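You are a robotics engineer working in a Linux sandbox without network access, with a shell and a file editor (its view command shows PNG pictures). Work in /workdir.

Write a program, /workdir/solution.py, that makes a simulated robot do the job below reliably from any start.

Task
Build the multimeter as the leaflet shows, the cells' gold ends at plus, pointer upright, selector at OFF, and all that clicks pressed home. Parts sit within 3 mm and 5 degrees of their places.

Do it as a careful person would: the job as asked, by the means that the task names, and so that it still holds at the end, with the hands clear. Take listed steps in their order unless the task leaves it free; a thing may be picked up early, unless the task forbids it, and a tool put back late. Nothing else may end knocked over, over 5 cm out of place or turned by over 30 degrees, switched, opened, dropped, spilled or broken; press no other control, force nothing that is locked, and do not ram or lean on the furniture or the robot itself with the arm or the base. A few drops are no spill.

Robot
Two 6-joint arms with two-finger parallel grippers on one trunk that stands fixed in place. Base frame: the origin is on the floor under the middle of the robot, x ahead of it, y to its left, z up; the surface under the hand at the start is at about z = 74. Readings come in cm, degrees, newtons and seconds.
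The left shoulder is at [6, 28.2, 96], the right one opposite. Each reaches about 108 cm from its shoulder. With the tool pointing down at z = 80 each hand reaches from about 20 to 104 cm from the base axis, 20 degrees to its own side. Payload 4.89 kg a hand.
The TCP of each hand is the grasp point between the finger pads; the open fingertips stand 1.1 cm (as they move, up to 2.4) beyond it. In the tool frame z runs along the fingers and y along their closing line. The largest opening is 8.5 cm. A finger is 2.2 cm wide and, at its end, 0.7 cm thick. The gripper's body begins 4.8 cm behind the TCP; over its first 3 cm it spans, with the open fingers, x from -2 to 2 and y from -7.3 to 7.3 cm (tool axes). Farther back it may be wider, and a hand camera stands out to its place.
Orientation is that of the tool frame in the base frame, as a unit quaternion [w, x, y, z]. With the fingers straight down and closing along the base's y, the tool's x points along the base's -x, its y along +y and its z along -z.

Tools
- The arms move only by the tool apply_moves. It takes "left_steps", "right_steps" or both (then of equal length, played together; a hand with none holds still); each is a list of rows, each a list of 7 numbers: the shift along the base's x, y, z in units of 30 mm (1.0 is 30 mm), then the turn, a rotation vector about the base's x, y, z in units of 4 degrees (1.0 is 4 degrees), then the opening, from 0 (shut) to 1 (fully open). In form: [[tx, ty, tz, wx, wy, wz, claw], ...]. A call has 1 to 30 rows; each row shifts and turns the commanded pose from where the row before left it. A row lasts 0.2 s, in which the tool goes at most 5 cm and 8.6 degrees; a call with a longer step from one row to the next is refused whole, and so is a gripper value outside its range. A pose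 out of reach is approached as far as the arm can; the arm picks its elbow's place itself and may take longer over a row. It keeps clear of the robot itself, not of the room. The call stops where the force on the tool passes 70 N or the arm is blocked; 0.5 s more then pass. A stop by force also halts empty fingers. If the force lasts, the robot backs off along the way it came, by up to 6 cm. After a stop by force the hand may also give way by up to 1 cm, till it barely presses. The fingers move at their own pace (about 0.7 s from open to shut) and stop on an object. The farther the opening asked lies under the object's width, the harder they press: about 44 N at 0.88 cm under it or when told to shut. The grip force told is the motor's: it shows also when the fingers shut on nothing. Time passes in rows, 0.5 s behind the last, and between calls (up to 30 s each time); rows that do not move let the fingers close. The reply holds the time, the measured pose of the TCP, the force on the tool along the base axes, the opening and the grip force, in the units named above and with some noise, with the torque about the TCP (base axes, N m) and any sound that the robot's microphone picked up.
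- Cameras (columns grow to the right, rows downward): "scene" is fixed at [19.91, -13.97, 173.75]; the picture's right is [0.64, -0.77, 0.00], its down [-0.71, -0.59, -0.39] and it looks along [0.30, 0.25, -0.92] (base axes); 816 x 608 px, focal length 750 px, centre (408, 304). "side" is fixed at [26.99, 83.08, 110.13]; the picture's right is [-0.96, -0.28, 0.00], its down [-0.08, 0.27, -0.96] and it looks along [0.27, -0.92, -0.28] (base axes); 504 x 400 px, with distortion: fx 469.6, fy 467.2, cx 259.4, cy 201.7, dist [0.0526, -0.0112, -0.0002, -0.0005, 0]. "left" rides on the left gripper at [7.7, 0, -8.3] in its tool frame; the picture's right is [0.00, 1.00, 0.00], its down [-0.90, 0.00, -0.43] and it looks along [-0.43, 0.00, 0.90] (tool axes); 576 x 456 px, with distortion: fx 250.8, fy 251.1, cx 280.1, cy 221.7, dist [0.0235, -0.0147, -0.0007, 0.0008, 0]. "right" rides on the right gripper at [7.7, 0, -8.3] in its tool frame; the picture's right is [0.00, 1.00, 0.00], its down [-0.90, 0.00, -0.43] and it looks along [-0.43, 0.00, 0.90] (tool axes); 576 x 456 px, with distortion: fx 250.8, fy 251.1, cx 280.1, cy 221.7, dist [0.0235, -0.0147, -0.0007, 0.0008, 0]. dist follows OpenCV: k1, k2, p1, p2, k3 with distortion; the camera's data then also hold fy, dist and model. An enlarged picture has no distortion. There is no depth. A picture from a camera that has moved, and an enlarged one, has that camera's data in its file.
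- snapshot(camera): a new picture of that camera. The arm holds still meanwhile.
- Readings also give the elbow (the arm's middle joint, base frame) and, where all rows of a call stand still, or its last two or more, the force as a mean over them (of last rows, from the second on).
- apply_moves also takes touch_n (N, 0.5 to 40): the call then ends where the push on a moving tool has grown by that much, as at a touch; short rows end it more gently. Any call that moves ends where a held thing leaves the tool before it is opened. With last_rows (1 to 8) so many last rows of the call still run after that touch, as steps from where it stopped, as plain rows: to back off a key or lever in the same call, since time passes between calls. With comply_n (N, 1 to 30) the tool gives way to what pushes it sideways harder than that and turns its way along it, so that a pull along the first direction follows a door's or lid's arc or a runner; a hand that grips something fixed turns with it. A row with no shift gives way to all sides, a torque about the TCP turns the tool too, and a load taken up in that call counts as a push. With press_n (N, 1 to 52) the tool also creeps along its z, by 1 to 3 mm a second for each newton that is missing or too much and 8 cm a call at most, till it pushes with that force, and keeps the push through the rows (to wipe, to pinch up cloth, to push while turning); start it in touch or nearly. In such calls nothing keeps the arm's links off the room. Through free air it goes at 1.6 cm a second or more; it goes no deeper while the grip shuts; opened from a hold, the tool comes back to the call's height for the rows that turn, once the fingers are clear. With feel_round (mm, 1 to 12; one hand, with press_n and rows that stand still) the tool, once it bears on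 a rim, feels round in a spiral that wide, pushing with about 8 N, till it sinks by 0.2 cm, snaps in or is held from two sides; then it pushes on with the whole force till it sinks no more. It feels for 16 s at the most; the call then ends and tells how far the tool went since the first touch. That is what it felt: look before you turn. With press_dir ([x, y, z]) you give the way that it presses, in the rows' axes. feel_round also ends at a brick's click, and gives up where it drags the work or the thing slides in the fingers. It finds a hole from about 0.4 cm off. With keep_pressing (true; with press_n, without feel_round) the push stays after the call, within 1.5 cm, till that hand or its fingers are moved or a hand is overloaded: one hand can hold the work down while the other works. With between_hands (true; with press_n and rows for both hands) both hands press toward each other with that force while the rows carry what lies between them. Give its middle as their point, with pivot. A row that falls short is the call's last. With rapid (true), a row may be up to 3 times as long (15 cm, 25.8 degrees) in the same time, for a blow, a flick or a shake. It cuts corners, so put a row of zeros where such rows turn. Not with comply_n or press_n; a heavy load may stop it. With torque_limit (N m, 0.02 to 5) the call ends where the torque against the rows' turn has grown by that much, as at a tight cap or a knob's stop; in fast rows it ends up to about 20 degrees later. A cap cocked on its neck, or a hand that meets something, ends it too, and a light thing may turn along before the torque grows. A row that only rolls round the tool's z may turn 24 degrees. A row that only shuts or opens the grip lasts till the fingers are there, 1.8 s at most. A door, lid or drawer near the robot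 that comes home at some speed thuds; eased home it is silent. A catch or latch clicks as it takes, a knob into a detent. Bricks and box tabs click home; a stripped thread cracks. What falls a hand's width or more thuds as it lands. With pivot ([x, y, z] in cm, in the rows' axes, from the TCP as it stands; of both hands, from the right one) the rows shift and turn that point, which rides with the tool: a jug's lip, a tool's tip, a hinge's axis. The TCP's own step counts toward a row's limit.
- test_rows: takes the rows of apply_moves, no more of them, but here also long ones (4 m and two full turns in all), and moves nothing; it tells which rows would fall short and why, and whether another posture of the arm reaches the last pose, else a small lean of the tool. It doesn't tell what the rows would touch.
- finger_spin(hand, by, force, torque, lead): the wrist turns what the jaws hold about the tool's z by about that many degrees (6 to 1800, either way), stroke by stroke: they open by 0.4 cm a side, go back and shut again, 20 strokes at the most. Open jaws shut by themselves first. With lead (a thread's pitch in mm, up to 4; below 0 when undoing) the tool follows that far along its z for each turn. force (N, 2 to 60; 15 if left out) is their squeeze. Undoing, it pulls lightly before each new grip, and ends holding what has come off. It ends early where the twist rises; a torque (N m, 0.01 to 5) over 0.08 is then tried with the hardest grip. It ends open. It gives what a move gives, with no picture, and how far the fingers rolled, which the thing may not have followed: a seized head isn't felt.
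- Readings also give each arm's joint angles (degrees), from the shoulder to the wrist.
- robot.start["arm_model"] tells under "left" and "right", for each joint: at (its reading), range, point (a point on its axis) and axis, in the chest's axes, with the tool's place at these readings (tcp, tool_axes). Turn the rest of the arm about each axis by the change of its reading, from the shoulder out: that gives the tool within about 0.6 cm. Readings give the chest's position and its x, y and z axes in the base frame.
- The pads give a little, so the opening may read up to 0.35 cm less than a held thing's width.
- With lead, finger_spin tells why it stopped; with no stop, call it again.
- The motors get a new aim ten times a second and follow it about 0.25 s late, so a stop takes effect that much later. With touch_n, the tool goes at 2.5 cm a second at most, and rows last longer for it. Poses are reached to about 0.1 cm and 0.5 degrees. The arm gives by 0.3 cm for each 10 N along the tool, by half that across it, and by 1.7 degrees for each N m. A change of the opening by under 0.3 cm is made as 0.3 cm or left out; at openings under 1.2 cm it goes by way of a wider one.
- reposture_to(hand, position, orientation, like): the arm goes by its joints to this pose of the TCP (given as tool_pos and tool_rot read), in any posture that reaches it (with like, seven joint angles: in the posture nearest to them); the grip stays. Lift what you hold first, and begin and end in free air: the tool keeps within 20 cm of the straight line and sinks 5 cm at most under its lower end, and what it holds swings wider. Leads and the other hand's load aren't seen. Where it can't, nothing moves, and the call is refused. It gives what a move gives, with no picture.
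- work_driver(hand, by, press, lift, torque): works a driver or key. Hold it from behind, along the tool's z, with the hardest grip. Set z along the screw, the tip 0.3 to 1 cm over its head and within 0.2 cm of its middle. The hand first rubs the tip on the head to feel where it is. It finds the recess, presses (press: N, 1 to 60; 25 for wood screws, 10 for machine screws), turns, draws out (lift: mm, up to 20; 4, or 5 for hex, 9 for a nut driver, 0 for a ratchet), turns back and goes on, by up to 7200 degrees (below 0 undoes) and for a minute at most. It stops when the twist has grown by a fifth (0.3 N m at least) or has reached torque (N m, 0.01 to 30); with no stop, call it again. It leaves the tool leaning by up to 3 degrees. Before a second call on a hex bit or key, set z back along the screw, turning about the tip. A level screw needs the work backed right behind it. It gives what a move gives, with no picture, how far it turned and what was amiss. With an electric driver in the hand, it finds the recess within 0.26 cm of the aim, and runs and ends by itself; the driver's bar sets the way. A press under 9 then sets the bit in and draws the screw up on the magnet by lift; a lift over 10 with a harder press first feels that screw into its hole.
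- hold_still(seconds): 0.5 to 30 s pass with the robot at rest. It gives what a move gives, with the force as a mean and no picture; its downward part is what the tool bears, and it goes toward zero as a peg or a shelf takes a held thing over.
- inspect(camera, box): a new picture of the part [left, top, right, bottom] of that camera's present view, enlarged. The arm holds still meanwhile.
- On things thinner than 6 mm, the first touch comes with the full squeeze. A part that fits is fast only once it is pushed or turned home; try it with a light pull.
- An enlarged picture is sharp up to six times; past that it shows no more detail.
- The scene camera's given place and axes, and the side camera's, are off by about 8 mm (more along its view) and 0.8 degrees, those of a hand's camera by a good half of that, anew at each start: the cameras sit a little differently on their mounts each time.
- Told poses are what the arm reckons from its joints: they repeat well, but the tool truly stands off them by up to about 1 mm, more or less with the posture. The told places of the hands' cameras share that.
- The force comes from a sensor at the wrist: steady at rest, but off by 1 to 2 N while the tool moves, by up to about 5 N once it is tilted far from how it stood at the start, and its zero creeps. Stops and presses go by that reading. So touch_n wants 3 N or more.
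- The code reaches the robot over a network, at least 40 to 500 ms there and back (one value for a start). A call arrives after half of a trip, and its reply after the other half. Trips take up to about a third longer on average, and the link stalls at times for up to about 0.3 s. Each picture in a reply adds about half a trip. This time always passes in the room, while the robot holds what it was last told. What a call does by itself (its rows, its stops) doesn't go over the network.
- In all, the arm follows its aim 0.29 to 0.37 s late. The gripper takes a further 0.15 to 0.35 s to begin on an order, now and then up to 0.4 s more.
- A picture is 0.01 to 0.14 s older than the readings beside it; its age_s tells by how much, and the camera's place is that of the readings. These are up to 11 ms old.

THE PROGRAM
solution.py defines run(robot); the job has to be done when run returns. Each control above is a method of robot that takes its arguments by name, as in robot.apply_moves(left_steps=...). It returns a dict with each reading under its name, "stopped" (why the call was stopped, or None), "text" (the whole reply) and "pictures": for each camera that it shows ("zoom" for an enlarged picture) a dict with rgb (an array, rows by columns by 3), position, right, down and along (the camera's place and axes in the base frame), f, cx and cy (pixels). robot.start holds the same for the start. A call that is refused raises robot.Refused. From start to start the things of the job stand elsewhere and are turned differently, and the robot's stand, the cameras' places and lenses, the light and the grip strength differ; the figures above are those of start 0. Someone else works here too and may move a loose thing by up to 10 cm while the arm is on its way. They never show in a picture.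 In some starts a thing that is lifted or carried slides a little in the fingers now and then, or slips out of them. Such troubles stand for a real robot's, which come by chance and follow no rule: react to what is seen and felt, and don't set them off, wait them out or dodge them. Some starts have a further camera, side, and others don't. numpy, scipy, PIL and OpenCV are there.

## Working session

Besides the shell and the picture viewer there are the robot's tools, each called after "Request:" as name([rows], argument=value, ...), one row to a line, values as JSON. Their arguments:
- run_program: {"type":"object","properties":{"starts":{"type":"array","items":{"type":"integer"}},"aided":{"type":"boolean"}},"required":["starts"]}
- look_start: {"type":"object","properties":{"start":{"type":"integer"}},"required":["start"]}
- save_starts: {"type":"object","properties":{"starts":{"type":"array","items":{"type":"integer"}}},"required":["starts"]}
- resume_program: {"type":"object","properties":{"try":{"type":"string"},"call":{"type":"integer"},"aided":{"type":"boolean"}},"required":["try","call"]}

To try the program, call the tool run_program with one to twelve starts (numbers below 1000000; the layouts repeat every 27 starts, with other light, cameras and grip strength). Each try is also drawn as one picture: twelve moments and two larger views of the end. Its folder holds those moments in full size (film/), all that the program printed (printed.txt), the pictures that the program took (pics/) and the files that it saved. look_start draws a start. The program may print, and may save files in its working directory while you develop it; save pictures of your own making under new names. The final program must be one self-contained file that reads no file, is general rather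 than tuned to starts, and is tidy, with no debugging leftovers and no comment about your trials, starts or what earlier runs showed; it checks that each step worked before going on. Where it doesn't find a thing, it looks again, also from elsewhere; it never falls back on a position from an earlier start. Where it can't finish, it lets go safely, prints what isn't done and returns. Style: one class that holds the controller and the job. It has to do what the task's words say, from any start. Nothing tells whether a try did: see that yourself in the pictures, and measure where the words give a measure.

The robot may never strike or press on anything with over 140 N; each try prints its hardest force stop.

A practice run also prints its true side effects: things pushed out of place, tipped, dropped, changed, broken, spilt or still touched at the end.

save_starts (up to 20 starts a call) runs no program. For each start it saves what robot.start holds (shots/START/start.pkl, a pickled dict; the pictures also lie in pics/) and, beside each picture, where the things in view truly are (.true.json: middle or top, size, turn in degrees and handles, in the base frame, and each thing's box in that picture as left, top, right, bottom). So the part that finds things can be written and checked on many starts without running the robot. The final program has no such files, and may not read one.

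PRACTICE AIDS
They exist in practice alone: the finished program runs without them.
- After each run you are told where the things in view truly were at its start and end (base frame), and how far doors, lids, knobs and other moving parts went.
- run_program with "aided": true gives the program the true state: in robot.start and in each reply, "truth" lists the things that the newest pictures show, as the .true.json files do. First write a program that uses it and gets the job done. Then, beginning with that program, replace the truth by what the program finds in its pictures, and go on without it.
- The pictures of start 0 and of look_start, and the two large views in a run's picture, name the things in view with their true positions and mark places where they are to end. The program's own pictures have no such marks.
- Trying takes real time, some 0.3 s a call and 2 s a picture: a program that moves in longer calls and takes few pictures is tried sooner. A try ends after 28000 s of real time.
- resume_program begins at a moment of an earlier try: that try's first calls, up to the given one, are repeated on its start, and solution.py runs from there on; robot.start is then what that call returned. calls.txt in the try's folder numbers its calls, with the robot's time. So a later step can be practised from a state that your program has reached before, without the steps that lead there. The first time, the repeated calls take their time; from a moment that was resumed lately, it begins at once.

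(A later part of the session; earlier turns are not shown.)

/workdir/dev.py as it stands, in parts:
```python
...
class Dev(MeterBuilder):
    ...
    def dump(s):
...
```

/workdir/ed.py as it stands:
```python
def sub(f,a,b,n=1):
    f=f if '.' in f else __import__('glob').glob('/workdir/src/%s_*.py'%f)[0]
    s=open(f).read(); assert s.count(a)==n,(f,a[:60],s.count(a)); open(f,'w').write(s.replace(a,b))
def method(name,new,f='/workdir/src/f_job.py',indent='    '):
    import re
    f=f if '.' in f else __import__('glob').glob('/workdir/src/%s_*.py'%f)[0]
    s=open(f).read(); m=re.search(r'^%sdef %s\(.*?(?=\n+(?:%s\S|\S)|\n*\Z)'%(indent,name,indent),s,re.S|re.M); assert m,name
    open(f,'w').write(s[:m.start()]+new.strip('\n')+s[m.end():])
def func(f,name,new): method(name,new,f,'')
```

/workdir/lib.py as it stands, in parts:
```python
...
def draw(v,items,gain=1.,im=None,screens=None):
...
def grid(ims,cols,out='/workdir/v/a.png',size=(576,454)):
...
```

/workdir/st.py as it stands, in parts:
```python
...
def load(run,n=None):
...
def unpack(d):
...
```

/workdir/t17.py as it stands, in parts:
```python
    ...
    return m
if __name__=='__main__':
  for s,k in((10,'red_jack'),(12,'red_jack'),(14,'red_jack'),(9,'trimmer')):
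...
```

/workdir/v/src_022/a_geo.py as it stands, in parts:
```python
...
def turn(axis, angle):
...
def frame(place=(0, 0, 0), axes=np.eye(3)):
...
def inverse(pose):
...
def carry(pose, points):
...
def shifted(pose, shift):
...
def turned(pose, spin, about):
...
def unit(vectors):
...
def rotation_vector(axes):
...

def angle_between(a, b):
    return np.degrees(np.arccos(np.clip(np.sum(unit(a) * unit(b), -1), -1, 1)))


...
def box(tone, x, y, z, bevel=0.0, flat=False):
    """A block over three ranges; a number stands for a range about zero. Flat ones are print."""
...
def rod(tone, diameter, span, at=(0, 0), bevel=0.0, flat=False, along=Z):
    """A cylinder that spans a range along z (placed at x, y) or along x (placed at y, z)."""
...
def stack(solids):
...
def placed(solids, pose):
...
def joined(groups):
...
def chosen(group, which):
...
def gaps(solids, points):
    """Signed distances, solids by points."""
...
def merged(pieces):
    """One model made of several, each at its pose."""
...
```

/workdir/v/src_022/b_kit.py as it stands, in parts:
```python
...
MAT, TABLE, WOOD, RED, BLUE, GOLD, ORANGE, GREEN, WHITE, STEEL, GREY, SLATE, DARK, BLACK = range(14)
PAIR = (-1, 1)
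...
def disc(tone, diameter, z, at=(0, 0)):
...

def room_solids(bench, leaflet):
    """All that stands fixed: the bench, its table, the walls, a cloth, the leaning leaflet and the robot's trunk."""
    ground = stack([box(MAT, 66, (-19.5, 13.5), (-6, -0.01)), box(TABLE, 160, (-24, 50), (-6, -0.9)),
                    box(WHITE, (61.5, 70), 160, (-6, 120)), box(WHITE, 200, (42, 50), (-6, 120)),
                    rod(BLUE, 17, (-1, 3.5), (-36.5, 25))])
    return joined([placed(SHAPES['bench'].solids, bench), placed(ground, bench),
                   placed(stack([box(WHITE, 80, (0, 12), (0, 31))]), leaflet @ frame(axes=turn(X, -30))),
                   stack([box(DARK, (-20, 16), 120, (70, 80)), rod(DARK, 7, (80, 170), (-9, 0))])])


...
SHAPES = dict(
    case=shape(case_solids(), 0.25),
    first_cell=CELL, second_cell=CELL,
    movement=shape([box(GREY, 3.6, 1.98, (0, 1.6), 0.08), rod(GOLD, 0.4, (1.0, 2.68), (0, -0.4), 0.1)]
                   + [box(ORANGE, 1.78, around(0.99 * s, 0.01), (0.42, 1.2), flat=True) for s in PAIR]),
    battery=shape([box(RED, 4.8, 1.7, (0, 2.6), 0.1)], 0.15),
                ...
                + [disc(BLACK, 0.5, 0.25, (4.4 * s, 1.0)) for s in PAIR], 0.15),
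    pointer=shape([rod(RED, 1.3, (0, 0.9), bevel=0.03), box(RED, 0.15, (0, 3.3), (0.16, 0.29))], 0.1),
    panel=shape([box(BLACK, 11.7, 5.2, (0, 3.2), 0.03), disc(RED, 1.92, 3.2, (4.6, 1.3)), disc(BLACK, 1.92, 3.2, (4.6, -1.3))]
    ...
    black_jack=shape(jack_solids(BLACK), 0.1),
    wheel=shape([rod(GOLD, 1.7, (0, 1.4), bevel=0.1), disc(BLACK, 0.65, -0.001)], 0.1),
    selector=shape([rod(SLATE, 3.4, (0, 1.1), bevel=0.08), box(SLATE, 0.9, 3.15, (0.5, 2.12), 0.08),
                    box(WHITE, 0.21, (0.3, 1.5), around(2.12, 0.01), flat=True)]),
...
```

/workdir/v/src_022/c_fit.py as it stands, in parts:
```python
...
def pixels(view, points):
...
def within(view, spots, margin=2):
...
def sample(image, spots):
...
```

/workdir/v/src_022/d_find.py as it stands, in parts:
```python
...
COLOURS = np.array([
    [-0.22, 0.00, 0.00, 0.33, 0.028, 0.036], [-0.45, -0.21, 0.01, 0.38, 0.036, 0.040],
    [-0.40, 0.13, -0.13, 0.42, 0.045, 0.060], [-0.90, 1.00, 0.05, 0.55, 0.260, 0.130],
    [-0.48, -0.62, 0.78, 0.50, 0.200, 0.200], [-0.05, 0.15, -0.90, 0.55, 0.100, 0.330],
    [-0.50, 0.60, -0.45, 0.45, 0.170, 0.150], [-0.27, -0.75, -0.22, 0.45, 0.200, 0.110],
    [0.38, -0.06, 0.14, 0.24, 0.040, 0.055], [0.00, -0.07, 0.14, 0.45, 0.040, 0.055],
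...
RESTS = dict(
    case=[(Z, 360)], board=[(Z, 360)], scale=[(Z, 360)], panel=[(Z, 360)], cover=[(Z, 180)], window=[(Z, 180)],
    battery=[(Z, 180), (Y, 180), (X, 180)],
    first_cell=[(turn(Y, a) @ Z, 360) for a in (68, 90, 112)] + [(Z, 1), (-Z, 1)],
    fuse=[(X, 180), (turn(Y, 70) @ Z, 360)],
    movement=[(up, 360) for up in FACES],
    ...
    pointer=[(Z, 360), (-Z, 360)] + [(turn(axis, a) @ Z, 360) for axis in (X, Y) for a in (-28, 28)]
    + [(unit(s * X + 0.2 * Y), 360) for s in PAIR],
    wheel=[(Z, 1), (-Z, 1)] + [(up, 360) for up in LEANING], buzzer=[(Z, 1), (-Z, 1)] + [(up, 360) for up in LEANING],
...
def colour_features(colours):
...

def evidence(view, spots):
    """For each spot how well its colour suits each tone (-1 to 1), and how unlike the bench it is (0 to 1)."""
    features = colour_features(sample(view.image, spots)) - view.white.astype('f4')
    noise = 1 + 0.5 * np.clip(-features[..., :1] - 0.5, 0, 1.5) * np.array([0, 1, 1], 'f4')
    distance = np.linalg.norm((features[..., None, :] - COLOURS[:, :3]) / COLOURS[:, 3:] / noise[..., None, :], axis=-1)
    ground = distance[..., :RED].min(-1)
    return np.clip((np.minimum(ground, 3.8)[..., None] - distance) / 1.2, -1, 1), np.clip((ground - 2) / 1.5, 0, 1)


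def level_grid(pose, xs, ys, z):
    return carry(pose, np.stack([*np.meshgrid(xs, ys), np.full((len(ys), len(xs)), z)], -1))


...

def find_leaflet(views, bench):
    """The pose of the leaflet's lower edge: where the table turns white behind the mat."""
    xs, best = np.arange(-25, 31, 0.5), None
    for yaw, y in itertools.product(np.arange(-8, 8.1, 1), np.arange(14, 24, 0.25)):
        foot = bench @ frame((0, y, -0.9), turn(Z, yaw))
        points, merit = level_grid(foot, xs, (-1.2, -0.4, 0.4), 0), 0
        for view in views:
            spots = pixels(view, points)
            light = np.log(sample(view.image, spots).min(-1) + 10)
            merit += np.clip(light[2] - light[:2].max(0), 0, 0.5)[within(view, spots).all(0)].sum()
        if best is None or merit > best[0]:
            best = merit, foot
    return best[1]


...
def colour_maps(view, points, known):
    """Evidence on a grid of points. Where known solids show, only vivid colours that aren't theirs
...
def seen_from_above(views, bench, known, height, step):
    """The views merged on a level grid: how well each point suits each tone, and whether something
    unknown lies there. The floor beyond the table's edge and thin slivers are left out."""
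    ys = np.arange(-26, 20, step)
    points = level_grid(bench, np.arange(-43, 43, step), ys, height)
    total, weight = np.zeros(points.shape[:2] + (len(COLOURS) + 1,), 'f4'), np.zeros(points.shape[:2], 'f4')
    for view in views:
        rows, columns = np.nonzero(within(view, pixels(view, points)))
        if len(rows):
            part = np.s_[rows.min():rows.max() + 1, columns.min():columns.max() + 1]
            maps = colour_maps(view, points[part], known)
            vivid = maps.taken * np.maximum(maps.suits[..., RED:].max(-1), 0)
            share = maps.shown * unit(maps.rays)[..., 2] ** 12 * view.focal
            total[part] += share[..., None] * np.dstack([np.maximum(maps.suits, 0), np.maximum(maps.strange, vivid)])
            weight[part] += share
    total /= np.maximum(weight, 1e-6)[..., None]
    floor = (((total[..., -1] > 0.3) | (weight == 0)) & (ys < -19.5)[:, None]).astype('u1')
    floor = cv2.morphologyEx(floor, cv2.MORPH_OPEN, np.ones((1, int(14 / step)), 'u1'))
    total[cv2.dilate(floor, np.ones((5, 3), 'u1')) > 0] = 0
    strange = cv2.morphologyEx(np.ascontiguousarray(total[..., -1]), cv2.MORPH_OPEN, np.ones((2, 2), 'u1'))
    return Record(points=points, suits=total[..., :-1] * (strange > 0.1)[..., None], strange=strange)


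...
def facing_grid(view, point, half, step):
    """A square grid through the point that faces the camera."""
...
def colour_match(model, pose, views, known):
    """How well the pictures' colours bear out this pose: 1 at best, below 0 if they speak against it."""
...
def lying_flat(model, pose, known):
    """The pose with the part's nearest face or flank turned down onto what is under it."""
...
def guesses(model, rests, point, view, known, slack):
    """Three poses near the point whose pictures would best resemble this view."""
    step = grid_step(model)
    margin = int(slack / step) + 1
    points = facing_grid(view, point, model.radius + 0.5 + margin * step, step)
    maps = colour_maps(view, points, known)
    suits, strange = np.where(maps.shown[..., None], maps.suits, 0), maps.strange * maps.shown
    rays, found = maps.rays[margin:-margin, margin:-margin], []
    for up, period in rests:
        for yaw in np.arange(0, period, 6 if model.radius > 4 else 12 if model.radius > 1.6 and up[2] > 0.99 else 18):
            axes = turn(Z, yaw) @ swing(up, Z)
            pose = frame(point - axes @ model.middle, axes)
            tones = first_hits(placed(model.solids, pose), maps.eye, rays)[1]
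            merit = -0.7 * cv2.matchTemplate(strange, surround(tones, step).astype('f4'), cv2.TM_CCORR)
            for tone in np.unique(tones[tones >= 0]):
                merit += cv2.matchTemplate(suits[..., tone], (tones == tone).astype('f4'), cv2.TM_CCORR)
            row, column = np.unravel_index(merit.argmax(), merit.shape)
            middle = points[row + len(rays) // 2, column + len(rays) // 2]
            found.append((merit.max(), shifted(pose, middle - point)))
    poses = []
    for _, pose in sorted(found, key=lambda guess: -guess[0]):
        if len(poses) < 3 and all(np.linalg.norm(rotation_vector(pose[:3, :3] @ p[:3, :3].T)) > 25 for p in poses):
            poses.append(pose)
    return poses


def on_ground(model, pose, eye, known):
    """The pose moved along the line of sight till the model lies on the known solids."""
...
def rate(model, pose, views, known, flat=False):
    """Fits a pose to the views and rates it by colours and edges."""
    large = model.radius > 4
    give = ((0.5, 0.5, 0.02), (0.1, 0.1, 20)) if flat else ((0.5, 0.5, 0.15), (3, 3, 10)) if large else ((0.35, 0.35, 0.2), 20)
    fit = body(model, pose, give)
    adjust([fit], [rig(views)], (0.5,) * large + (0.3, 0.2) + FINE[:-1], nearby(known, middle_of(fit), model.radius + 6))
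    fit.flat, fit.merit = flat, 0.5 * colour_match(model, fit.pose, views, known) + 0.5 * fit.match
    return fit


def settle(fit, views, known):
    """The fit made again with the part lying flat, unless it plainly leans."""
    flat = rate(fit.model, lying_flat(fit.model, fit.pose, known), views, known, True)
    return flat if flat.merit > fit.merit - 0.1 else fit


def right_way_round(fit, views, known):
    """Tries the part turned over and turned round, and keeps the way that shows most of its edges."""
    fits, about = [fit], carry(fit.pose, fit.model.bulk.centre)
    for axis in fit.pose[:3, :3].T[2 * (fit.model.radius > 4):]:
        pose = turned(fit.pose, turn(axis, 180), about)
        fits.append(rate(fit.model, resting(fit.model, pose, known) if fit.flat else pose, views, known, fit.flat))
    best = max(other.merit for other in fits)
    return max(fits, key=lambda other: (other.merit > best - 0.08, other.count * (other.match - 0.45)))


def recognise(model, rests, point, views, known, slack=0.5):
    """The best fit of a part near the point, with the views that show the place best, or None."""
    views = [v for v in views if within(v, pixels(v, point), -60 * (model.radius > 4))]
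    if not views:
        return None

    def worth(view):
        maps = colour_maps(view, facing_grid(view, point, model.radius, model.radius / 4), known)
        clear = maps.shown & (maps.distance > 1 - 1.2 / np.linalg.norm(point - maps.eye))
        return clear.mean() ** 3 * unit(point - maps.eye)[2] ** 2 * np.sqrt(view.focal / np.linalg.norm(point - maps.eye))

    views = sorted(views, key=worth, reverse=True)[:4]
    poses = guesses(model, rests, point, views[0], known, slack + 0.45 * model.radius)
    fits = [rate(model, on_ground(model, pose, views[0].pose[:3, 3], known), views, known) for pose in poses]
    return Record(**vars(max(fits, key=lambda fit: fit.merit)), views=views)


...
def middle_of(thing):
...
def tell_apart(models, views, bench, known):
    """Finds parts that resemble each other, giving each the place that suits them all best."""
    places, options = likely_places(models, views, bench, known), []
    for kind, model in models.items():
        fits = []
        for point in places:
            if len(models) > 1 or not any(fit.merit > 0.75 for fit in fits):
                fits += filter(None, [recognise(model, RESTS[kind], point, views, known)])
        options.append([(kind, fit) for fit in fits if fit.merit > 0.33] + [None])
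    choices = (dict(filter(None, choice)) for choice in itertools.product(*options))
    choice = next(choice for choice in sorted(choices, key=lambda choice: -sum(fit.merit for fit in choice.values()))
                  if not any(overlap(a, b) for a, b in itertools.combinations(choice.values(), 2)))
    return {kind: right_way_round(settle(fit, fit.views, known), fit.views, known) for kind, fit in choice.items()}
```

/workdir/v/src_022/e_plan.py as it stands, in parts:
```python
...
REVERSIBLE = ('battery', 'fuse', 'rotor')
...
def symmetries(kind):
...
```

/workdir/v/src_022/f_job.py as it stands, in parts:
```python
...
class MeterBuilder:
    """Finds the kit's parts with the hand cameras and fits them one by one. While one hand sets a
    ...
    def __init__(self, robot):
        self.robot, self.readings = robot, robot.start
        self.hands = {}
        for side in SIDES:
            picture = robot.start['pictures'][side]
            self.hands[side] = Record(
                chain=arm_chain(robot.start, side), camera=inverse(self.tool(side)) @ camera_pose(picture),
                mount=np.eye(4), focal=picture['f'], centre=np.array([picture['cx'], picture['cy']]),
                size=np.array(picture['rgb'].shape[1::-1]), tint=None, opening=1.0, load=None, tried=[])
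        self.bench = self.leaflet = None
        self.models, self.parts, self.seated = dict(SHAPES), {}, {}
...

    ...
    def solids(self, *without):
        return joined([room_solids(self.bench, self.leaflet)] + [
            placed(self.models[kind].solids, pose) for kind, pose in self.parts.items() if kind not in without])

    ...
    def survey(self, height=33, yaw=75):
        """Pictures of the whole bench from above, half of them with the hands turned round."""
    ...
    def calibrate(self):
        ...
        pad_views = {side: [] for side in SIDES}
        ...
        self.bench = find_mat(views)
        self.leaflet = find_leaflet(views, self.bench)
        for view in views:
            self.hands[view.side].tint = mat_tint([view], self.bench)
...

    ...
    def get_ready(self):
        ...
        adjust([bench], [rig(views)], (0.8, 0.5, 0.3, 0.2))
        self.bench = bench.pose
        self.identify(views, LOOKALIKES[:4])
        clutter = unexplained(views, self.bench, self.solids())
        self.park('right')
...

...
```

View /workdir/v/a.png

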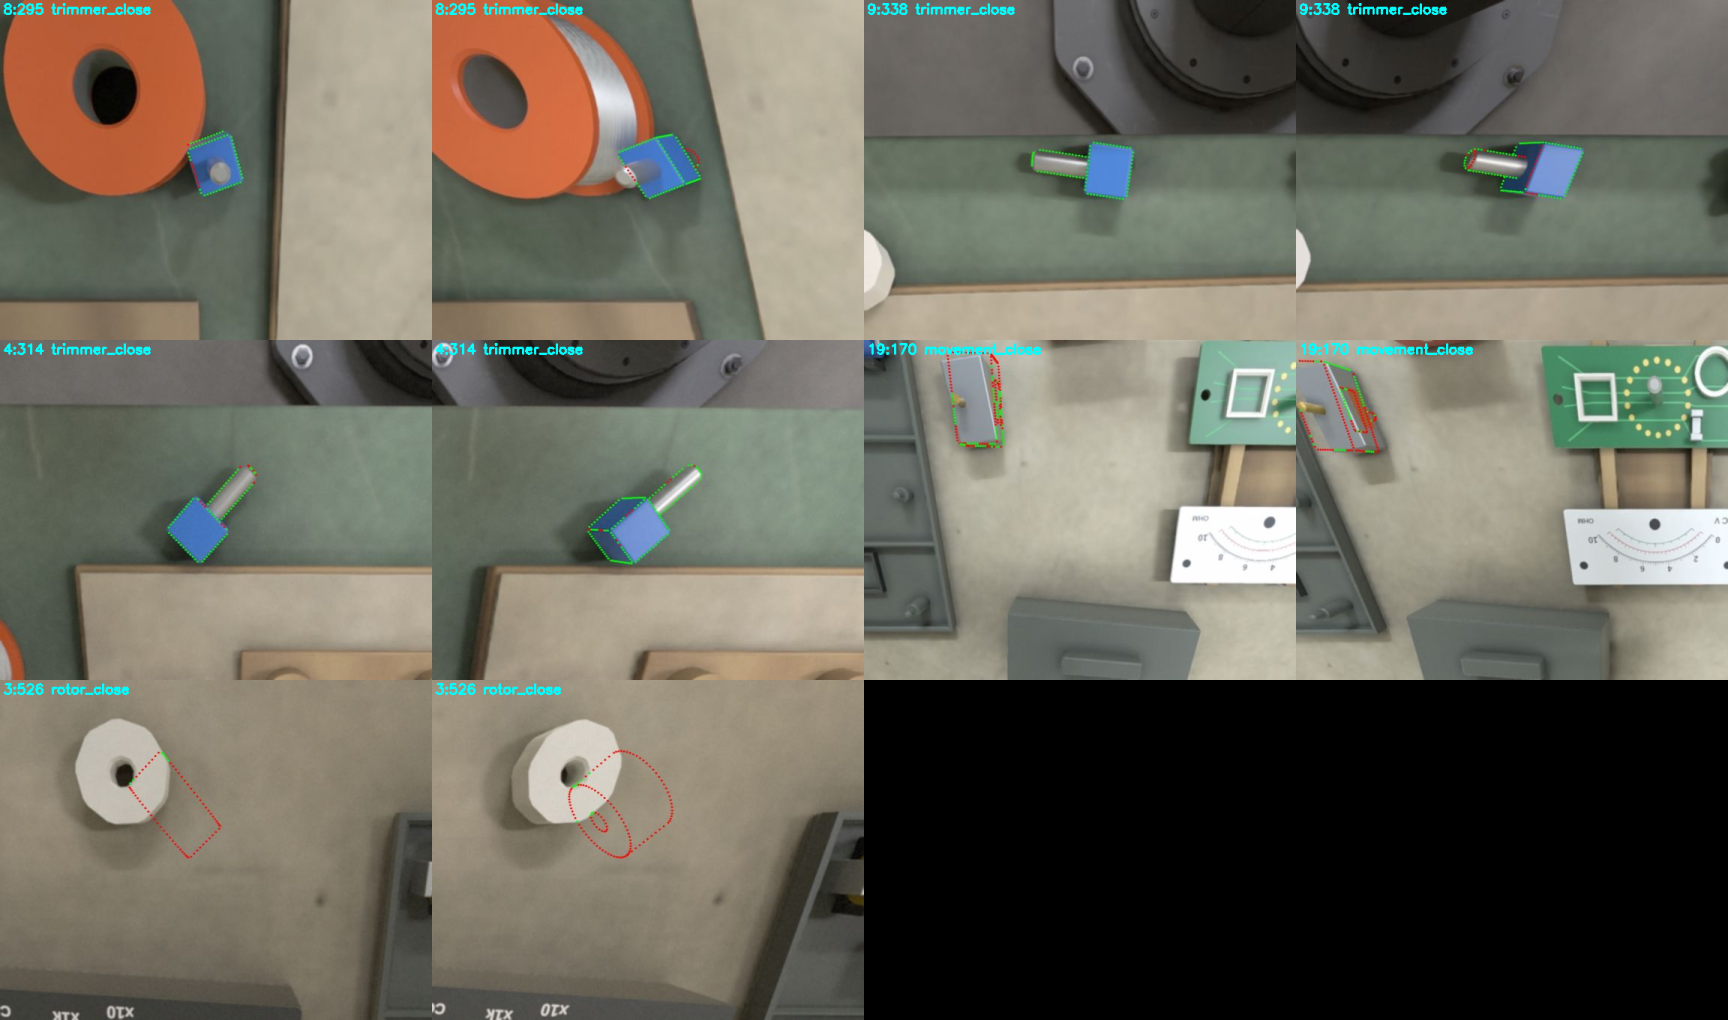

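```bash
cd /workdir; export OMP_NUM_THREADS=1; cat > t20.py <<'E'
from st import *
out=[];cl=[]
for f in sorted(glob.glob('runs/022*/003?__survey.pkl')):
    d=pickle.load(open(f,'rb')); V=unpack(d); B=d['bench']
    ys=np.arange(-26,-21,.1); r=[]
    for xs in (np.arange(-32,-20,.5),np.arange(20,32,.5)):
        g=level_grid(B,xs,ys,-.9); pr=[]
        for v in V:
            sp=pixels(v,g); ok=within(v,sp).all(0)
            if ok.sum()>5: pr.append(np.median(colour_features(sample(v.image,sp))[:,ok,1],1))
        p=np.mean(pr,0); r.append(ys[np.argmax(p[:-2]-p[2:])+1])
    out.append('%s:%.1f/%.1f'%(f[14:16],*r))
    g=level_grid(B,np.arange(-50,50,.2),np.arange(-32,26,.2),0); im=np.zeros(g.shape,'f4')
    for v in V[::-1]:
        sp=pixels(v,g); ok=within(v,sp); im[ok]=sample(v.image,sp)[ok]
    cl.append(im[::-1,:,::-1].astype('u1'))
print(' '.join(out)); grid(cl[:6],3,size=(500,290))
E
python3 t20.py
```

```text
0/:-23.9/-24.0 10:-21.4/-22.4 12:-23.9/-23.8 13:-24.0/-24.0 19:-23.9/-23.9 21:-23.9/-24.0 22:-23.3/-23.7 23:-23.1/-24.1 3/:-23.9/-24.0 4/:-24.0/-23.9 8/:-23.9/-24.0 9/:-23.0/-23.7
```

View /workdir/v/a.png

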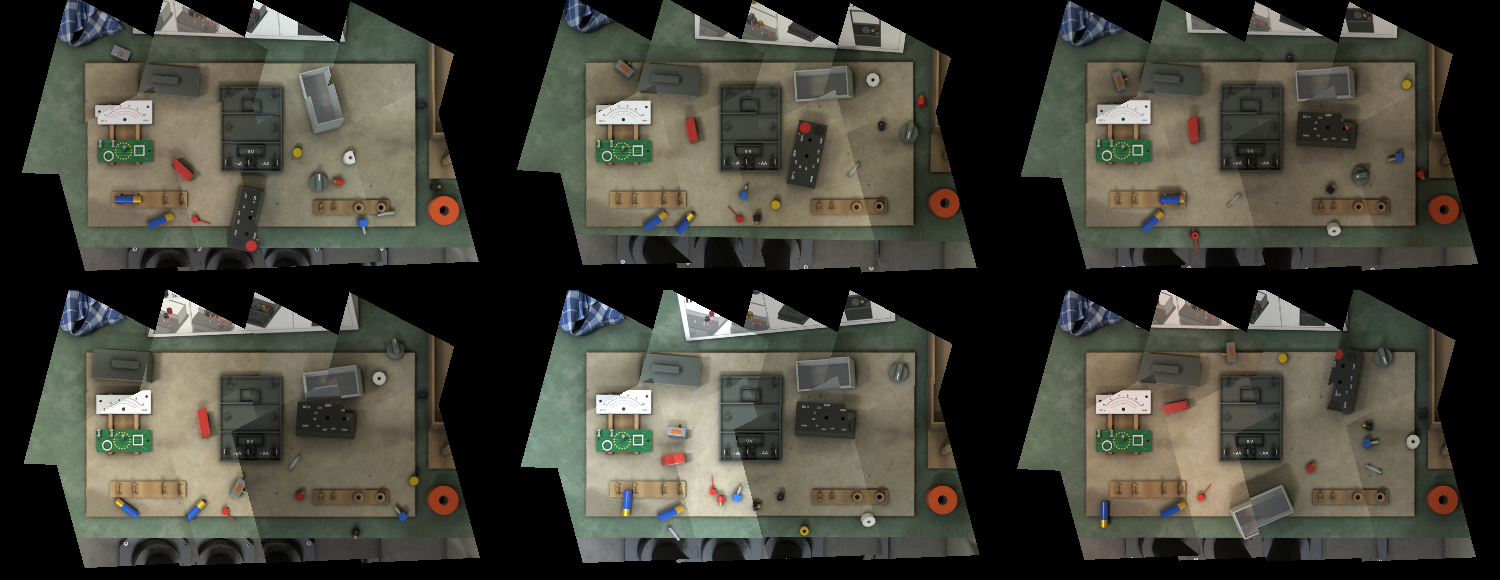

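```bash
cd /workdir; export OMP_NUM_THREADS=1; cat > e1.py <<'E'
from ed import *
func('d','evidence','''
def evidence(view, spots):
    """For each spot how well its colour suits each tone (-1 to 1), and how unlike the bench it is (0 to 1).
    Light and shade turn one grey into another, so these don't compete among themselves."""
    features = colour_features(sample(view.image, spots)) - view.white.astype('f4')
    noise = 1 + 0.5 * np.clip(-features[..., :1] - 0.5, 0, 1.5) * np.array([0, 1, 1], 'f4')
    distance = np.linalg.norm((features[..., None, :] - COLOURS[:, :3]) / COLOURS[:, 3:] / noise[..., None, :], axis=-1)
    ground, vivid, grey = (part.min(-1, keepdims=True) for part in np.split(distance, (RED, WHITE), -1))
    rival = np.where(np.arange(len(COLOURS)) < WHITE, np.minimum(vivid, grey), vivid) + 1.2
    suits = (np.minimum(np.minimum(ground, 3.8), rival) - distance) / 1.2
    return np.clip(suits, -1, 1), np.clip((ground[..., 0] - 2) / 1.5, 0, 1)
''')
func('d','find_leaflet','''
def find_border(views, bench, ys, feature):
    """The pose of a straight line on the table, along the mat, behind which a feature of the colours is higher."""
    xs, best = np.arange(-25, 31, 0.5), None
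    for yaw, y in itertools.product(np.arange(-8, 8.1, 1), np.arange(*ys, 0.25)):
        line = bench @ frame((0, y, -0.9), turn(Z, yaw))
        points, merit = level_grid(line, xs, (-1.0, -0.3, 0.3), 0), 0
        for view in views:
            spots = pixels(view, points)
            level = feature(np.log(sample(view.image, spots) + 10))
            merit += np.clip(level[2] - level[:2].max(0), 0, 0.5)[within(view, spots).all(0)].sum()
        if best is None or merit > best[0]:
            best = merit, line
    return best[1]
''')
sub('d','''unknown lies there. The floor beyond the table's edge and thin slivers are left out."""
    ys = np.arange(-26, 20, step)
    points = level_grid(bench, np.arange(-43, 43, step), ys, height)''','''unknown lies there. Thin slivers are left out."""
    points = level_grid(bench, np.arange(-43, 43, step), np.arange(-26, 20, step), height)''')
sub('d','''    floor = (((total[..., -1] > 0.3) | (weight == 0)) & (ys < -19.5)[:, None]).astype('u1')
    floor = cv2.morphologyEx(floor, cv2.MORPH_OPEN, np.ones((1, int(14 / step)), 'u1'))
    total[cv2.dilate(floor, np.ones((5, 3), 'u1')) > 0] = 0
''','')
sub('d','''    """Three poses near the point whose pictures would best resemble this view."""''','''    """Poses near the point that resemble this view: the best three, and then the best of each way to rest."""''')
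sub('d','''    for up, period in rests:
        for yaw in''','''    for number, (up, period) in enumerate(rests):
        for yaw in''')
sub('d','''found.append((merit.max(), shifted(pose, middle - point)))
    poses = []
    for _, pose in sorted(found, key=lambda guess: -guess[0]):
        if len(poses) < 3 and all(np.linalg.norm(rotation_vector(pose[:3, :3] @ p[:3, :3].T)) > 25 for p in poses):
            poses.append(pose)
    return poses''','''found.append((-merit.max(), number, shifted(pose, middle - point)))
    poses, tried = [], set()
    for _, number, pose in sorted(found, key=lambda guess: guess[0]):
        if (len(poses) < 3 or number not in tried) and all(turn_between(pose, other) > 25 for other in poses):
            poses.append(pose)
            tried.add(number)
    return poses''')
sub('a','''def angle_between(''','''def turn_between(one, other):
    return np.linalg.norm(rotation_vector(one[:3, :3] @ other[:3, :3].T))


def angle_between(''')
sub('d','''    """Fits a pose to the views and rates it by colours and edges."""''','''    """Fits a pose to the views and rates it by colours and edges. Sinking into the ground counts against it."""''')
sub('d','''    fit.flat, fit.merit = flat, 0.5 * colour_match(model, fit.pose, views, known) + 0.5 * fit.match
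''','''    sunk = -gaps(chosen(known, known.tone <= TABLE), carry(fit.pose, model.skin[::7])).min()
    fit.flat, fit.merit = flat, (colour_match(model, fit.pose, views, known) + fit.match - max(sunk - 0.2, 0)) / 2
''')
sub('d','''def settle(''','''def best_of(fits):
    return max(fits, key=lambda fit: fit.merit)


def improve(fit, views, known):
    """Tries a poor fit tipped and at other depths, for as long as that makes it better."""
    while 0 < fit.merit < 0.8:
        middle = middle_of(fit)
        poses = [shifted(fit.pose, depth * unit(middle - views[0].pose[:3, 3])) for depth in (-1, -0.5, 0.5, 1)]
        poses += [turned(fit.pose, turn(axis, 9 * s), middle) for axis in fit.pose[:3, :2].T for s in PAIR]
        other = best_of(rate(fit.model, pose, views, known) for pose in poses)
        if other.merit < fit.merit + 0.02:
            break
        fit = other
    return fit


def settle(''')
func('d','recognise','''
def recognise(model, rests, point, views, known, slack=0.5, tries=3):
    """The best fit of a part near the point, with the views that show the place best, or None."""
    views = [v for v in views if within(v, pixels(v, point), -60 * (model.radius > 4))]
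    if not views:
        return None

    def worth(view):
        maps = colour_maps(view, facing_grid(view, point, model.radius, model.radius / 4), known)
        clear = maps.shown & (maps.distance > 1 - 1.2 / np.linalg.norm(point - maps.eye))
        return clear.mean() ** 3 * unit(point - maps.eye)[2] ** 2 * np.sqrt(view.focal / np.linalg.norm(point - maps.eye))

    views = sorted(views, key=worth, reverse=True)[:4]
    poses = guesses(model, rests, point, views[0], known, slack + 0.45 * model.radius)[:tries]
    fit = best_of(rate(model, on_ground(model, pose, views[0].pose[:3, 3], known), views, known) for pose in poses)
    return Record(**vars(fit), views=views)


def examine(model, rests, pose, views, known, slack):
    """A thorough fit of a part that is supposed to lie within so far of this pose."""
    fits = [rate(model, pose, views, known), recognise(model, rests, carry(pose, model.middle), views, known, slack, 12)]
    return right_way_round(settle(improve(best_of(filter(None, fits)), views, known), views, known), views, known)
''')
sub('d','''    + [(unit(s * X + 0.2 * Y), 360) for s in PAIR],''','''    + [(turn(Z, a * s) @ Y, 360) for a in (40, 85) for s in PAIR],''')
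sub('b','''box(RED, 0.15, (0, 3.3), (0.16, 0.29))], 0.1),''','''box(RED, 0.15, (0, 3.3), (0.16, 0.29)), disc(BLACK, 0.46, -0.001)], 0.1),''')
sub('b','''disc(BLACK, 0.65, -0.001)], 0.1),
    selector''','''disc(BLACK, 0.68, -0.001)], 0.1),
    selector''')
func('b','room_solids','''
def room_solids(bench, leaflet, brink):
    """All that stands fixed: the bench, its table, the walls, a cloth, the leaning leaflet, the robot's
    trunk, and the floor that shows beyond the table's brink."""
    ground = stack([box(MAT, 66, (-19.5, 13.5), (-6, -0.01)), box(TABLE, 160, (-24, 50), (-6, -0.9)),
                    box(WHITE, (61.5, 70), 160, (-6, 120)), box(WHITE, 200, (42, 50), (-6, 120)),
                    rod(BLUE, 21, (-1, 3.5), (-35, 27))])
    return joined([placed(SHAPES['bench'].solids, bench), placed(ground, bench),
                   placed(stack([box(WHITE, 80, (0, 12), (0, 31))]), leaflet @ frame(axes=turn(X, -30))),
                   placed(stack([box(GREY, 160, (-30, 0.3), (0.02, 0.04), flat=True)]), brink),
                   stack([box(DARK, (-20, 16), 120, (70, 80)), rod(DARK, 7, (80, 170), (-9, 0))])])
''')
sub('f','self.bench = self.leaflet = None','self.bench = self.leaflet = self.brink = None')
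sub('f','room_solids(self.bench, self.leaflet)','room_solids(self.bench, self.leaflet, self.brink)')
sub('f','''        self.leaflet = find_leaflet(views, self.bench)
''','''        self.leaflet = find_border(views, self.bench, (14, 24), lambda logs: logs.min(-1))
''')
sub('f','''        self.bench = bench.pose
''','''        self.bench = bench.pose
        self.brink = find_border(views, self.bench, (-26, -20), lambda logs: logs[..., 1] - logs[..., 0])
''')
E
python3 e1.py
cat >> st.py <<'E'
def brink_of(run):
    f='v/brink_%s.pkl'%run
    try: return pickle.load(open(f,'rb'))
    except Exception: pass
    d=pickle.load(open(sorted(glob.glob('runs/%s/*survey.pkl'%run))[0],'rb')); b=d.get('brink')
    if b is None: b=find_border(unpack(d),d['bench'],(-26,-20),lambda logs: logs[...,1]-logs[...,0])
    pickle.dump(b,open(f,'wb')); return b
NAMES={'meter case':'case','block battery':'battery','switch rotor':'rotor','scale plate':'scale','round cell':'cell','battery cover':'cover','range board':'board','meter fuse':'fuse','buzzer':'buzzer','zero trimmer':'trimmer','range panel':'panel','range selector':'selector','zero wheel':'wheel','red jack':'red_jack','black jack':'black_jack'}
def scene(f):
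    d=pickle.load(open(f,'rb')); m=MeterBuilder.__new__(MeterBuilder); m.bench,m.leaflet,m.brink,m.parts,m.seated=d['bench'],d['leaflet'],brink_of(f.split('/')[1]),d['parts'],d['seated']
    m.models=dict(SHAPES); m.models['case']=merged([(SHAPES['case'],np.eye(4))]+[(SHAPES[k],p) for k,p in m.seated.items()]); return d,m,unpack(d)
def versus(kind,pose,T):
    T=T['things'] if isinstance(T,dict) else T; c=carry(pose,SHAPES[kind].middle); tt=[t for t in T if NAMES.get(t['name'])==kind or NAMES.get(t['name'])=='cell' and 'cell' in kind]
    if not tt: return None
    t=min(tt,key=lambda t:np.linalg.norm(c-t['centre'])); tilt=angle_between(pose[:3,2],Z); want=90 if 'cell' in kind or kind=='fuse' else t['tilt']
    dt=min(abs(tilt-want),abs(180-tilt-want)) if kind in REVERSIBLE else abs(tilt-want)
    return np.linalg.norm(c-t['centre']),dt
E
sed -i 's/^    m.models\[.case.\]=merged(\[(SHAPES\[.case.\],np.eye(4))\]+\[(SHAPES\[k\],m.seated\[k\] if/    m.brink=brink_of(run)\n&/' st.py
cat > t21.py <<'E'
from st import *
def one(f):
    d,m,V=scene(f); k=d['kind']; t0=time.time(); known=m.solids(k)
    fit=examine(SHAPES[k],RESTS[k],d['old'],V,known,d['slack']); v=versus(k,fit.pose,d['truth']); old=d['parts'][k]
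    ch=np.linalg.norm(middle_of(fit)-carry(old,fit.model.middle)); rot=min(turn_between(fit.pose@s,old) for s in symmetries(k))
    return dict(f=f,k=k,merit=fit.merit,match=fit.match,flat=fit.flat,v=v,ch=ch,rot=rot,t=time.time()-t0,pose=fit.pose,had=not np.allclose(old,d['old']))
def line(r): return '%s %s m%.2f/%.2f t%.0f %s truth %s chg %.2f/%.0f%s %.0fs'%(r['f'].split('/')[1].replace('start','')+':'+r['f'].split('/')[2][:4],r['k'],r['merit'],r['match'],angle_between(r['pose'][:3,2],Z),'' if r['flat'] else 'L','%.2f/%.0f'%r['v'] if r['v'] else '-',r['ch'],r['rot'],'' if r['had'] else ' wasNOT',r['t'])
def files(args):
    fs=[]
    for a in args:
        r,n=a.split(':'); run,s=r.split('_') if '_' in r else ('022',r); fs+=sorted(glob.glob('runs/%s_start%s/%s_*close.pkl'%(run,s,'*' if n=='*' else '%04d'%int(n) if n.isdigit() else '*_'+n)))or sorted(glob.glob('runs/%s_start%s/*_%s_close.pkl'%(run,s,n)))
    return fs
if __name__=='__main__':
    import multiprocessing as mp
    fs=files(sys.argv[1:])
    for r in {f.split('/')[1] for f in fs}: brink_of(r)
    R=mp.Pool(2).map(one,fs,1); pickle.dump(R,open('v/t21.pkl','wb'))
    for r in R:
        if len(R)<30 or r['merit']<.6 or r['v'] and (r['v'][0]>.3 or r['v'][1]>8) or not r['v'] and (r['ch']>.2 or r['rot']>10): print(line(r))
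    print(len(R),'mean t',np.mean([r['t'] for r in R]))
    if len(R)<=10:
        grid([draw(v,[(SHAPES[r['k']],r['pose'])]) for r in R for v in scene(r['f'])[2]],4,size=(432,340))
E
python3 t21.py 0:521 0:540 0:546 12:560 12:775 19:891 21:90 8:638 9:904 8:295; python3 -c "
from st import *
for s in (0,10,22,9): b=brink_of('022_start%d'%s); B=load('022_start%d'%s).bench; r=inverse(B)@b; print(s,r[:3,3],rotation_vector(r[:3,:3]))"
```

```text
022_0:0521 pointer m0.84/0.73 t0  truth - chg 0.04/180 1s
022_0:0540 pointer m0.52/0.50 t67 L truth - chg 1.75/179 wasNOT 2s
022_0:0546 pointer m0.68/0.62 t0  truth - chg 0.11/11 1s
022_12:0560 pointer m0.97/0.97 t90  truth - chg 0.23/90 1s
022_12:0775 red_jack m0.38/0.89 t90  truth 18.30/0 chg 0.00/0 1s
022_19:0891 wheel m0.91/0.97 t0  truth 0.05/180 chg 0.00/0 1s
022_21:0090 second_cell m0.80/0.67 t110 L truth 42.24/20 chg 0.00/0 1s
022_8:0638 window m0.79/0.99 t15 L truth - chg 2.74/17 wasNOT 2s
022_9:0904 wheel m0.61/0.75 t15 L truth 0.17/72 chg 0.88/105 wasNOT 1s
022_8:0295 trimmer m0.71/0.92 t10 L truth 0.09/0 chg 1.69/179 1s
10 mean t 1.1266175508499146
0 [ -0.  -24.   -0.9] [0. 0. 0.]
10 [ -0.  -22.   -0.9] [-0. -0. -1.]
22 [ -0.  -23.5  -0.9] [ 0.  0. -1.]
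9 [ -0.   -23.25  -0.9 ] [ 0. -0. -1.]
```

View /workdir/v/a.png

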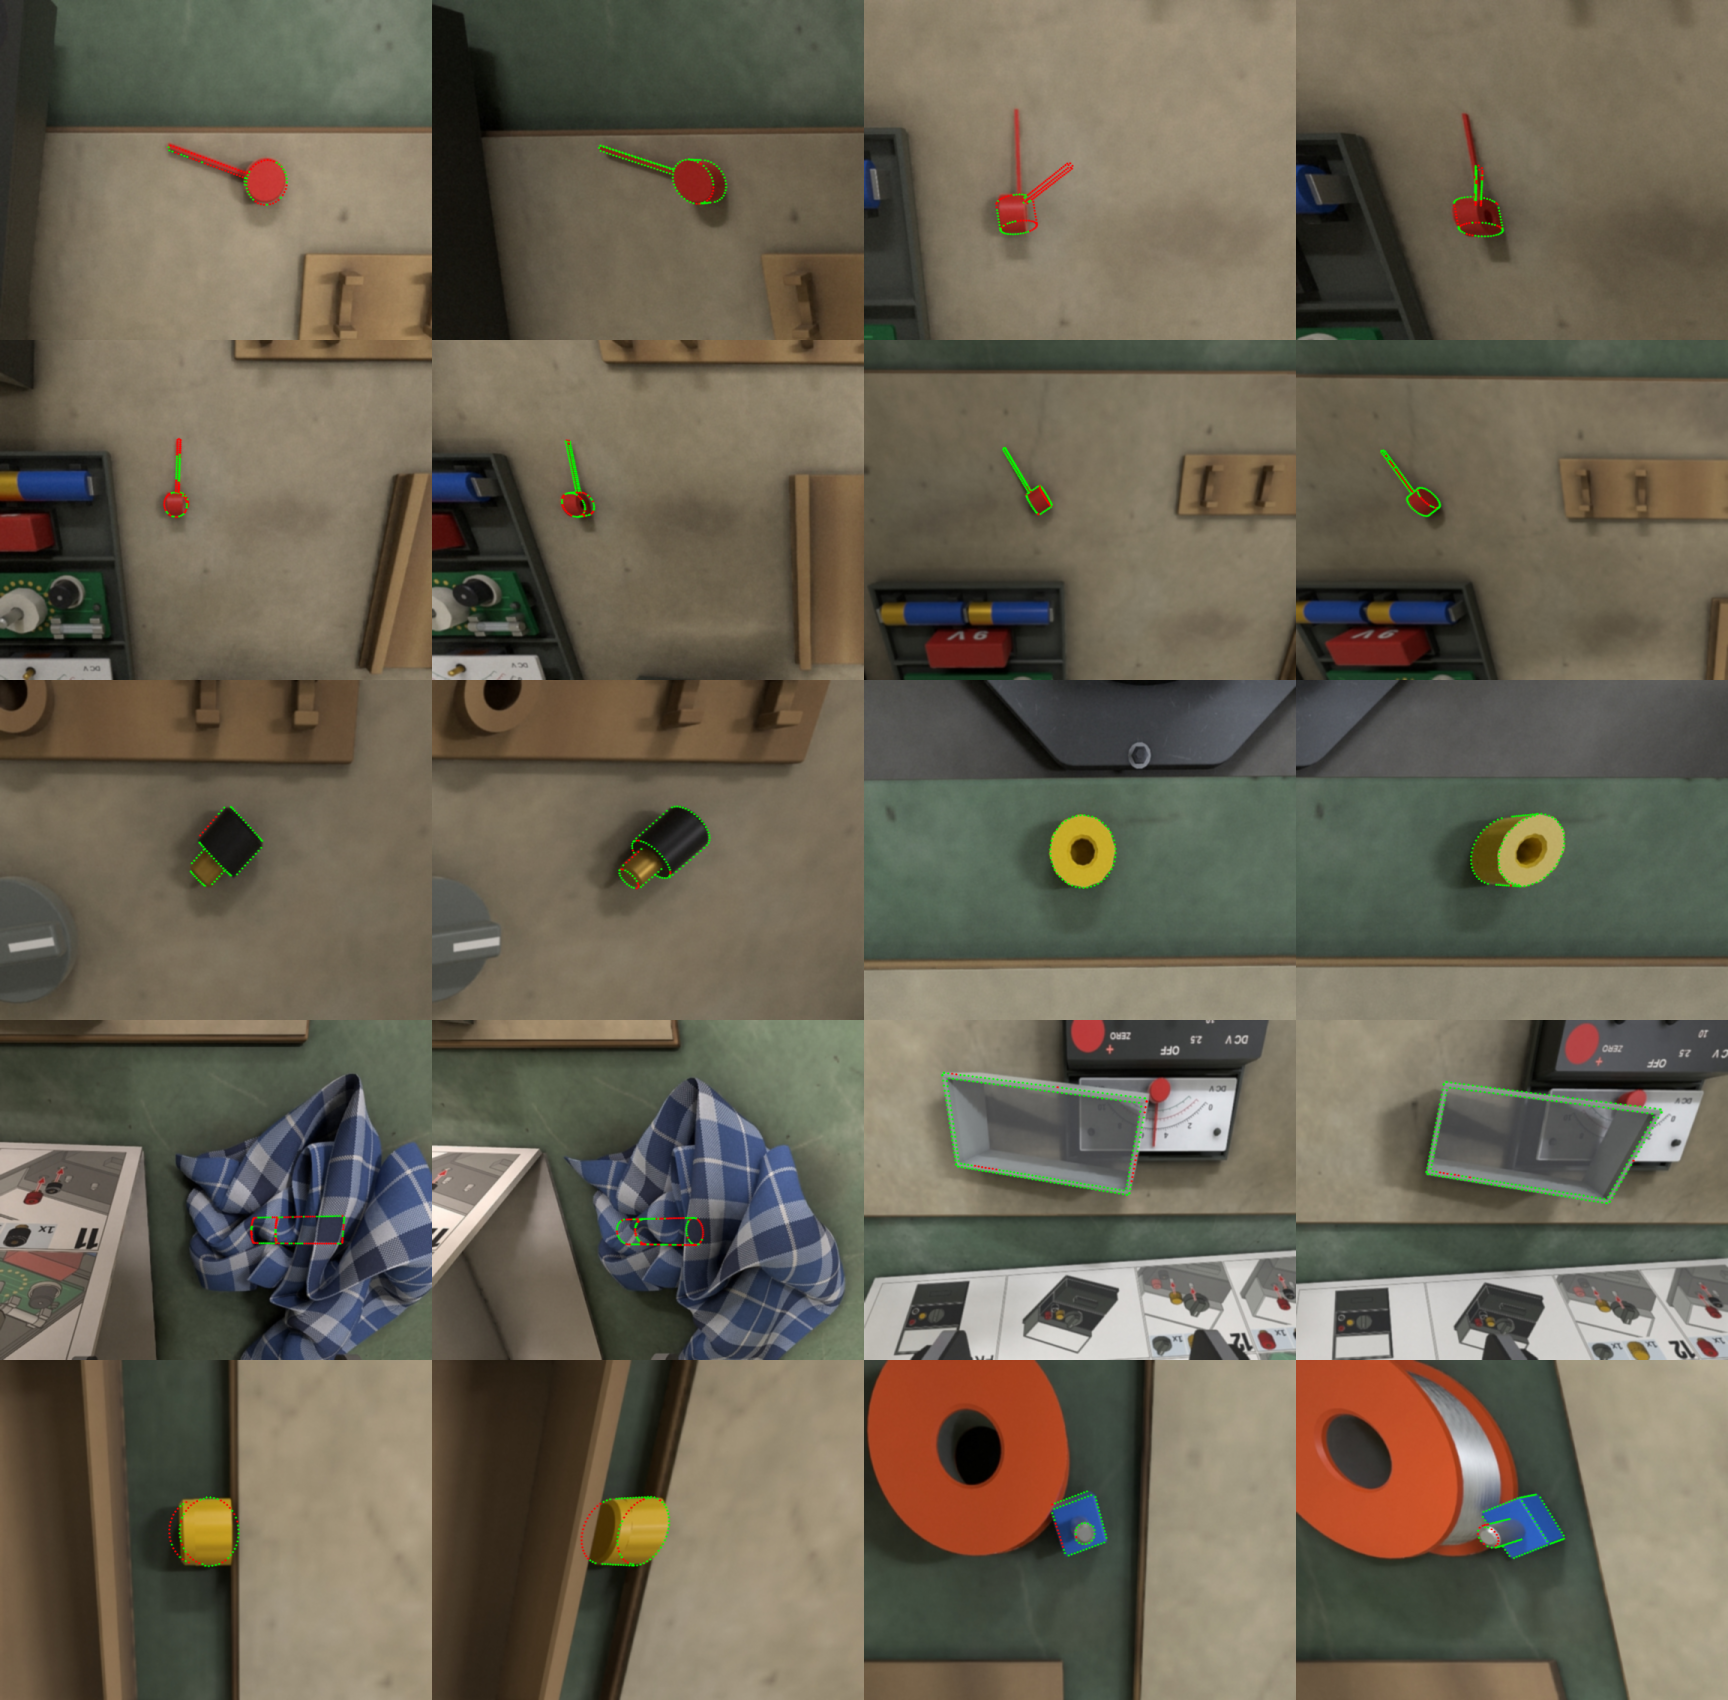

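```bash
cd /workdir; export OMP_NUM_THREADS=1; cat > e1.py <<'E'
from ed import *
sub('b','disc(BLACK, 0.46, -0.001)','disc(RED, 0.46, -0.001)')
sub('b','disc(BLACK, 0.68, -0.001)','disc(GOLD, 0.68, -0.001)')
sub('d','chosen(known, known.tone <= TABLE)','chosen(known, known.half.min(1) > 2)')
sub('d','Sinking into the ground counts','Sinking into fixed things counts')
sub('d','''    """The best fit of a part near the point, with the views that show the place best, or None."""
    views = [v for v in views if within(v, pixels(v, point), -60 * (model.radius > 4))]
    if not views:
        return None
''','''    """Fits of a part near the point, made with the views that show the place best."""
    views = [v for v in views if within(v, pixels(v, point), -60 * (model.radius > 4))]
    if not views:
        return []
''')
sub('d','''    fit = best_of(rate(model, on_ground(model, pose, views[0].pose[:3, 3], known), views, known) for pose in poses)
    return Record(**vars(fit), views=views)''','''    return [rate(model, on_ground(model, pose, views[0].pose[:3, 3], known), views, known) for pose in poses]''')
sub('d','''    fit.flat, fit.merit = flat, (colour_match(model, fit.pose, views, known) + fit.match - max(sunk - 0.2, 0)) / 2
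''','''    fit.merit = (colour_match(model, fit.pose, views, known) + fit.match - max(sunk - 0.2, 0)) / 2
    fit.flat, fit.views = flat, views
''')
sub('d','''                fits += filter(None, [recognise(model, RESTS[kind], point, views, known)])''','''                fits += ranked(recognise(model, RESTS[kind], point, views, known))[:1]''')
func('d','best_of','''
def ranked(fits):
    return sorted(fits, key=lambda fit: -fit.merit)
''')
func('d','improve','''
def improve(fit, known):
    """Tries a poor fit tipped and at other depths, for as long as that makes it better."""
    while 0 < fit.merit < 0.85:
        middle = middle_of(fit)
        poses = [shifted(fit.pose, depth * unit(middle - fit.views[0].pose[:3, 3])) for depth in (-1, -0.5, 0.5, 1)]
        poses += [turned(fit.pose, turn(axis, 9 * s), middle) for axis in fit.pose[:3, :2].T for s in PAIR]
        other = ranked(rate(fit.model, pose, fit.views, known) for pose in poses)[0]
        if other.merit < fit.merit + 0.02:
            break
        fit = other
    return fit
''')
func('d','settle','''
def settle(fit, known):
    """The fit made again with the part lying flat, unless it plainly leans."""
    flat = rate(fit.model, lying_flat(fit.model, fit.pose, known), fit.views, known, True)
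    return flat if flat.merit > fit.merit - 0.1 else fit
''')
sub('d','def right_way_round(fit, views, known):','def right_way_round(fit, known):')
sub('d','if fit.flat else pose, views, known, fit.flat))','if fit.flat else pose, fit.views, known, fit.flat))')
sub('d','right_way_round(settle(fit, fit.views, known), fit.views, known)','right_way_round(settle(fit, known), known)')
func('d','examine','''
def examine(model, rests, pose, views, known, slack):
    """A thorough fit of a part that is supposed to lie within so far of this pose."""
    fits = ranked([rate(model, pose, views, known)] + recognise(model, rests, carry(pose, model.middle), views, known, slack, 12))
    if fits[0].merit < 0.85:
        fits = ranked(improve(fit, known) for fit in fits[:4])
    return right_way_round(settle(fits[0], known), known)
''')
E
python3 e1.py; python3 t21.py 0:521 0:540 0:546  19:891 21:90 9:904 9:932; cat > t22.py <<'E'
from t21 import *
d,m,V=scene(files(sys.argv[1:2])[0]); k=d['kind']; known=m.solids(k); M=SHAPES[k]
F=recognise(M,RESTS[k],carry(d['old'],M.middle),V,known,d['slack'],12)
for f in F: print('%.2f %.2f'%(f.merit,f.match),f.pose[2,:3],middle_of(f))
E
python3 t22.py 0:546
```

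```text
022_0:0521 pointer m0.81/0.71 t180  truth - chg 0.00/0 1s
022_0:0540 pointer m0.52/0.50 t67 L truth - chg 1.75/179 wasNOT 3s
022_0:0546 pointer m0.91/0.86 t90  truth - chg 0.23/89 3s
022_19:0891 wheel m0.87/0.88 t180  truth 0.05/0 chg 0.00/180 0s
022_21:0090 second_cell m0.23/0.44 t90  truth 41.23/0 chg 1.67/159 1s
022_9:0904 wheel m0.78/0.98 t88 L truth 0.13/1 chg 0.91/2 wasNOT 3s
022_9:0932 wheel m0.76/0.98 t86 L truth 0.15/1 chg 0.89/4 wasNOT 2s
7 mean t 1.8185484068734306
0.77 0.82 [ 0.017 -0.166  0.986] [52.369 13.827 75.489]
0.73 0.75 [ 0.426 -0.094  0.9  ] [52.339 13.768 75.604]
0.67 0.61 [0.617 0.784 0.059] [52.853 13.721 76.537]
0.69 0.70 [0.997 0.08  0.018] [52.348 13.647 75.622]
0.43 0.48 [0.022 0.391 0.92 ] [52.49  13.895 76.235]
0.52 0.46 [-0.621  0.775 -0.121] [52.866 13.935 76.606]
0.55 0.61 [ 0.053 -0.164 -0.985] [52.373 13.828 75.427]
0.33 0.54 [-0.051 -0.483  0.874] [52.346 13.896 76.038]
0.43 0.43 [-0.991  0.134  0.029] [54.988 13.611 75.68 ]
0.64 0.64 [-0.348 -0.19   0.918] [52.337 13.906 75.616]
```

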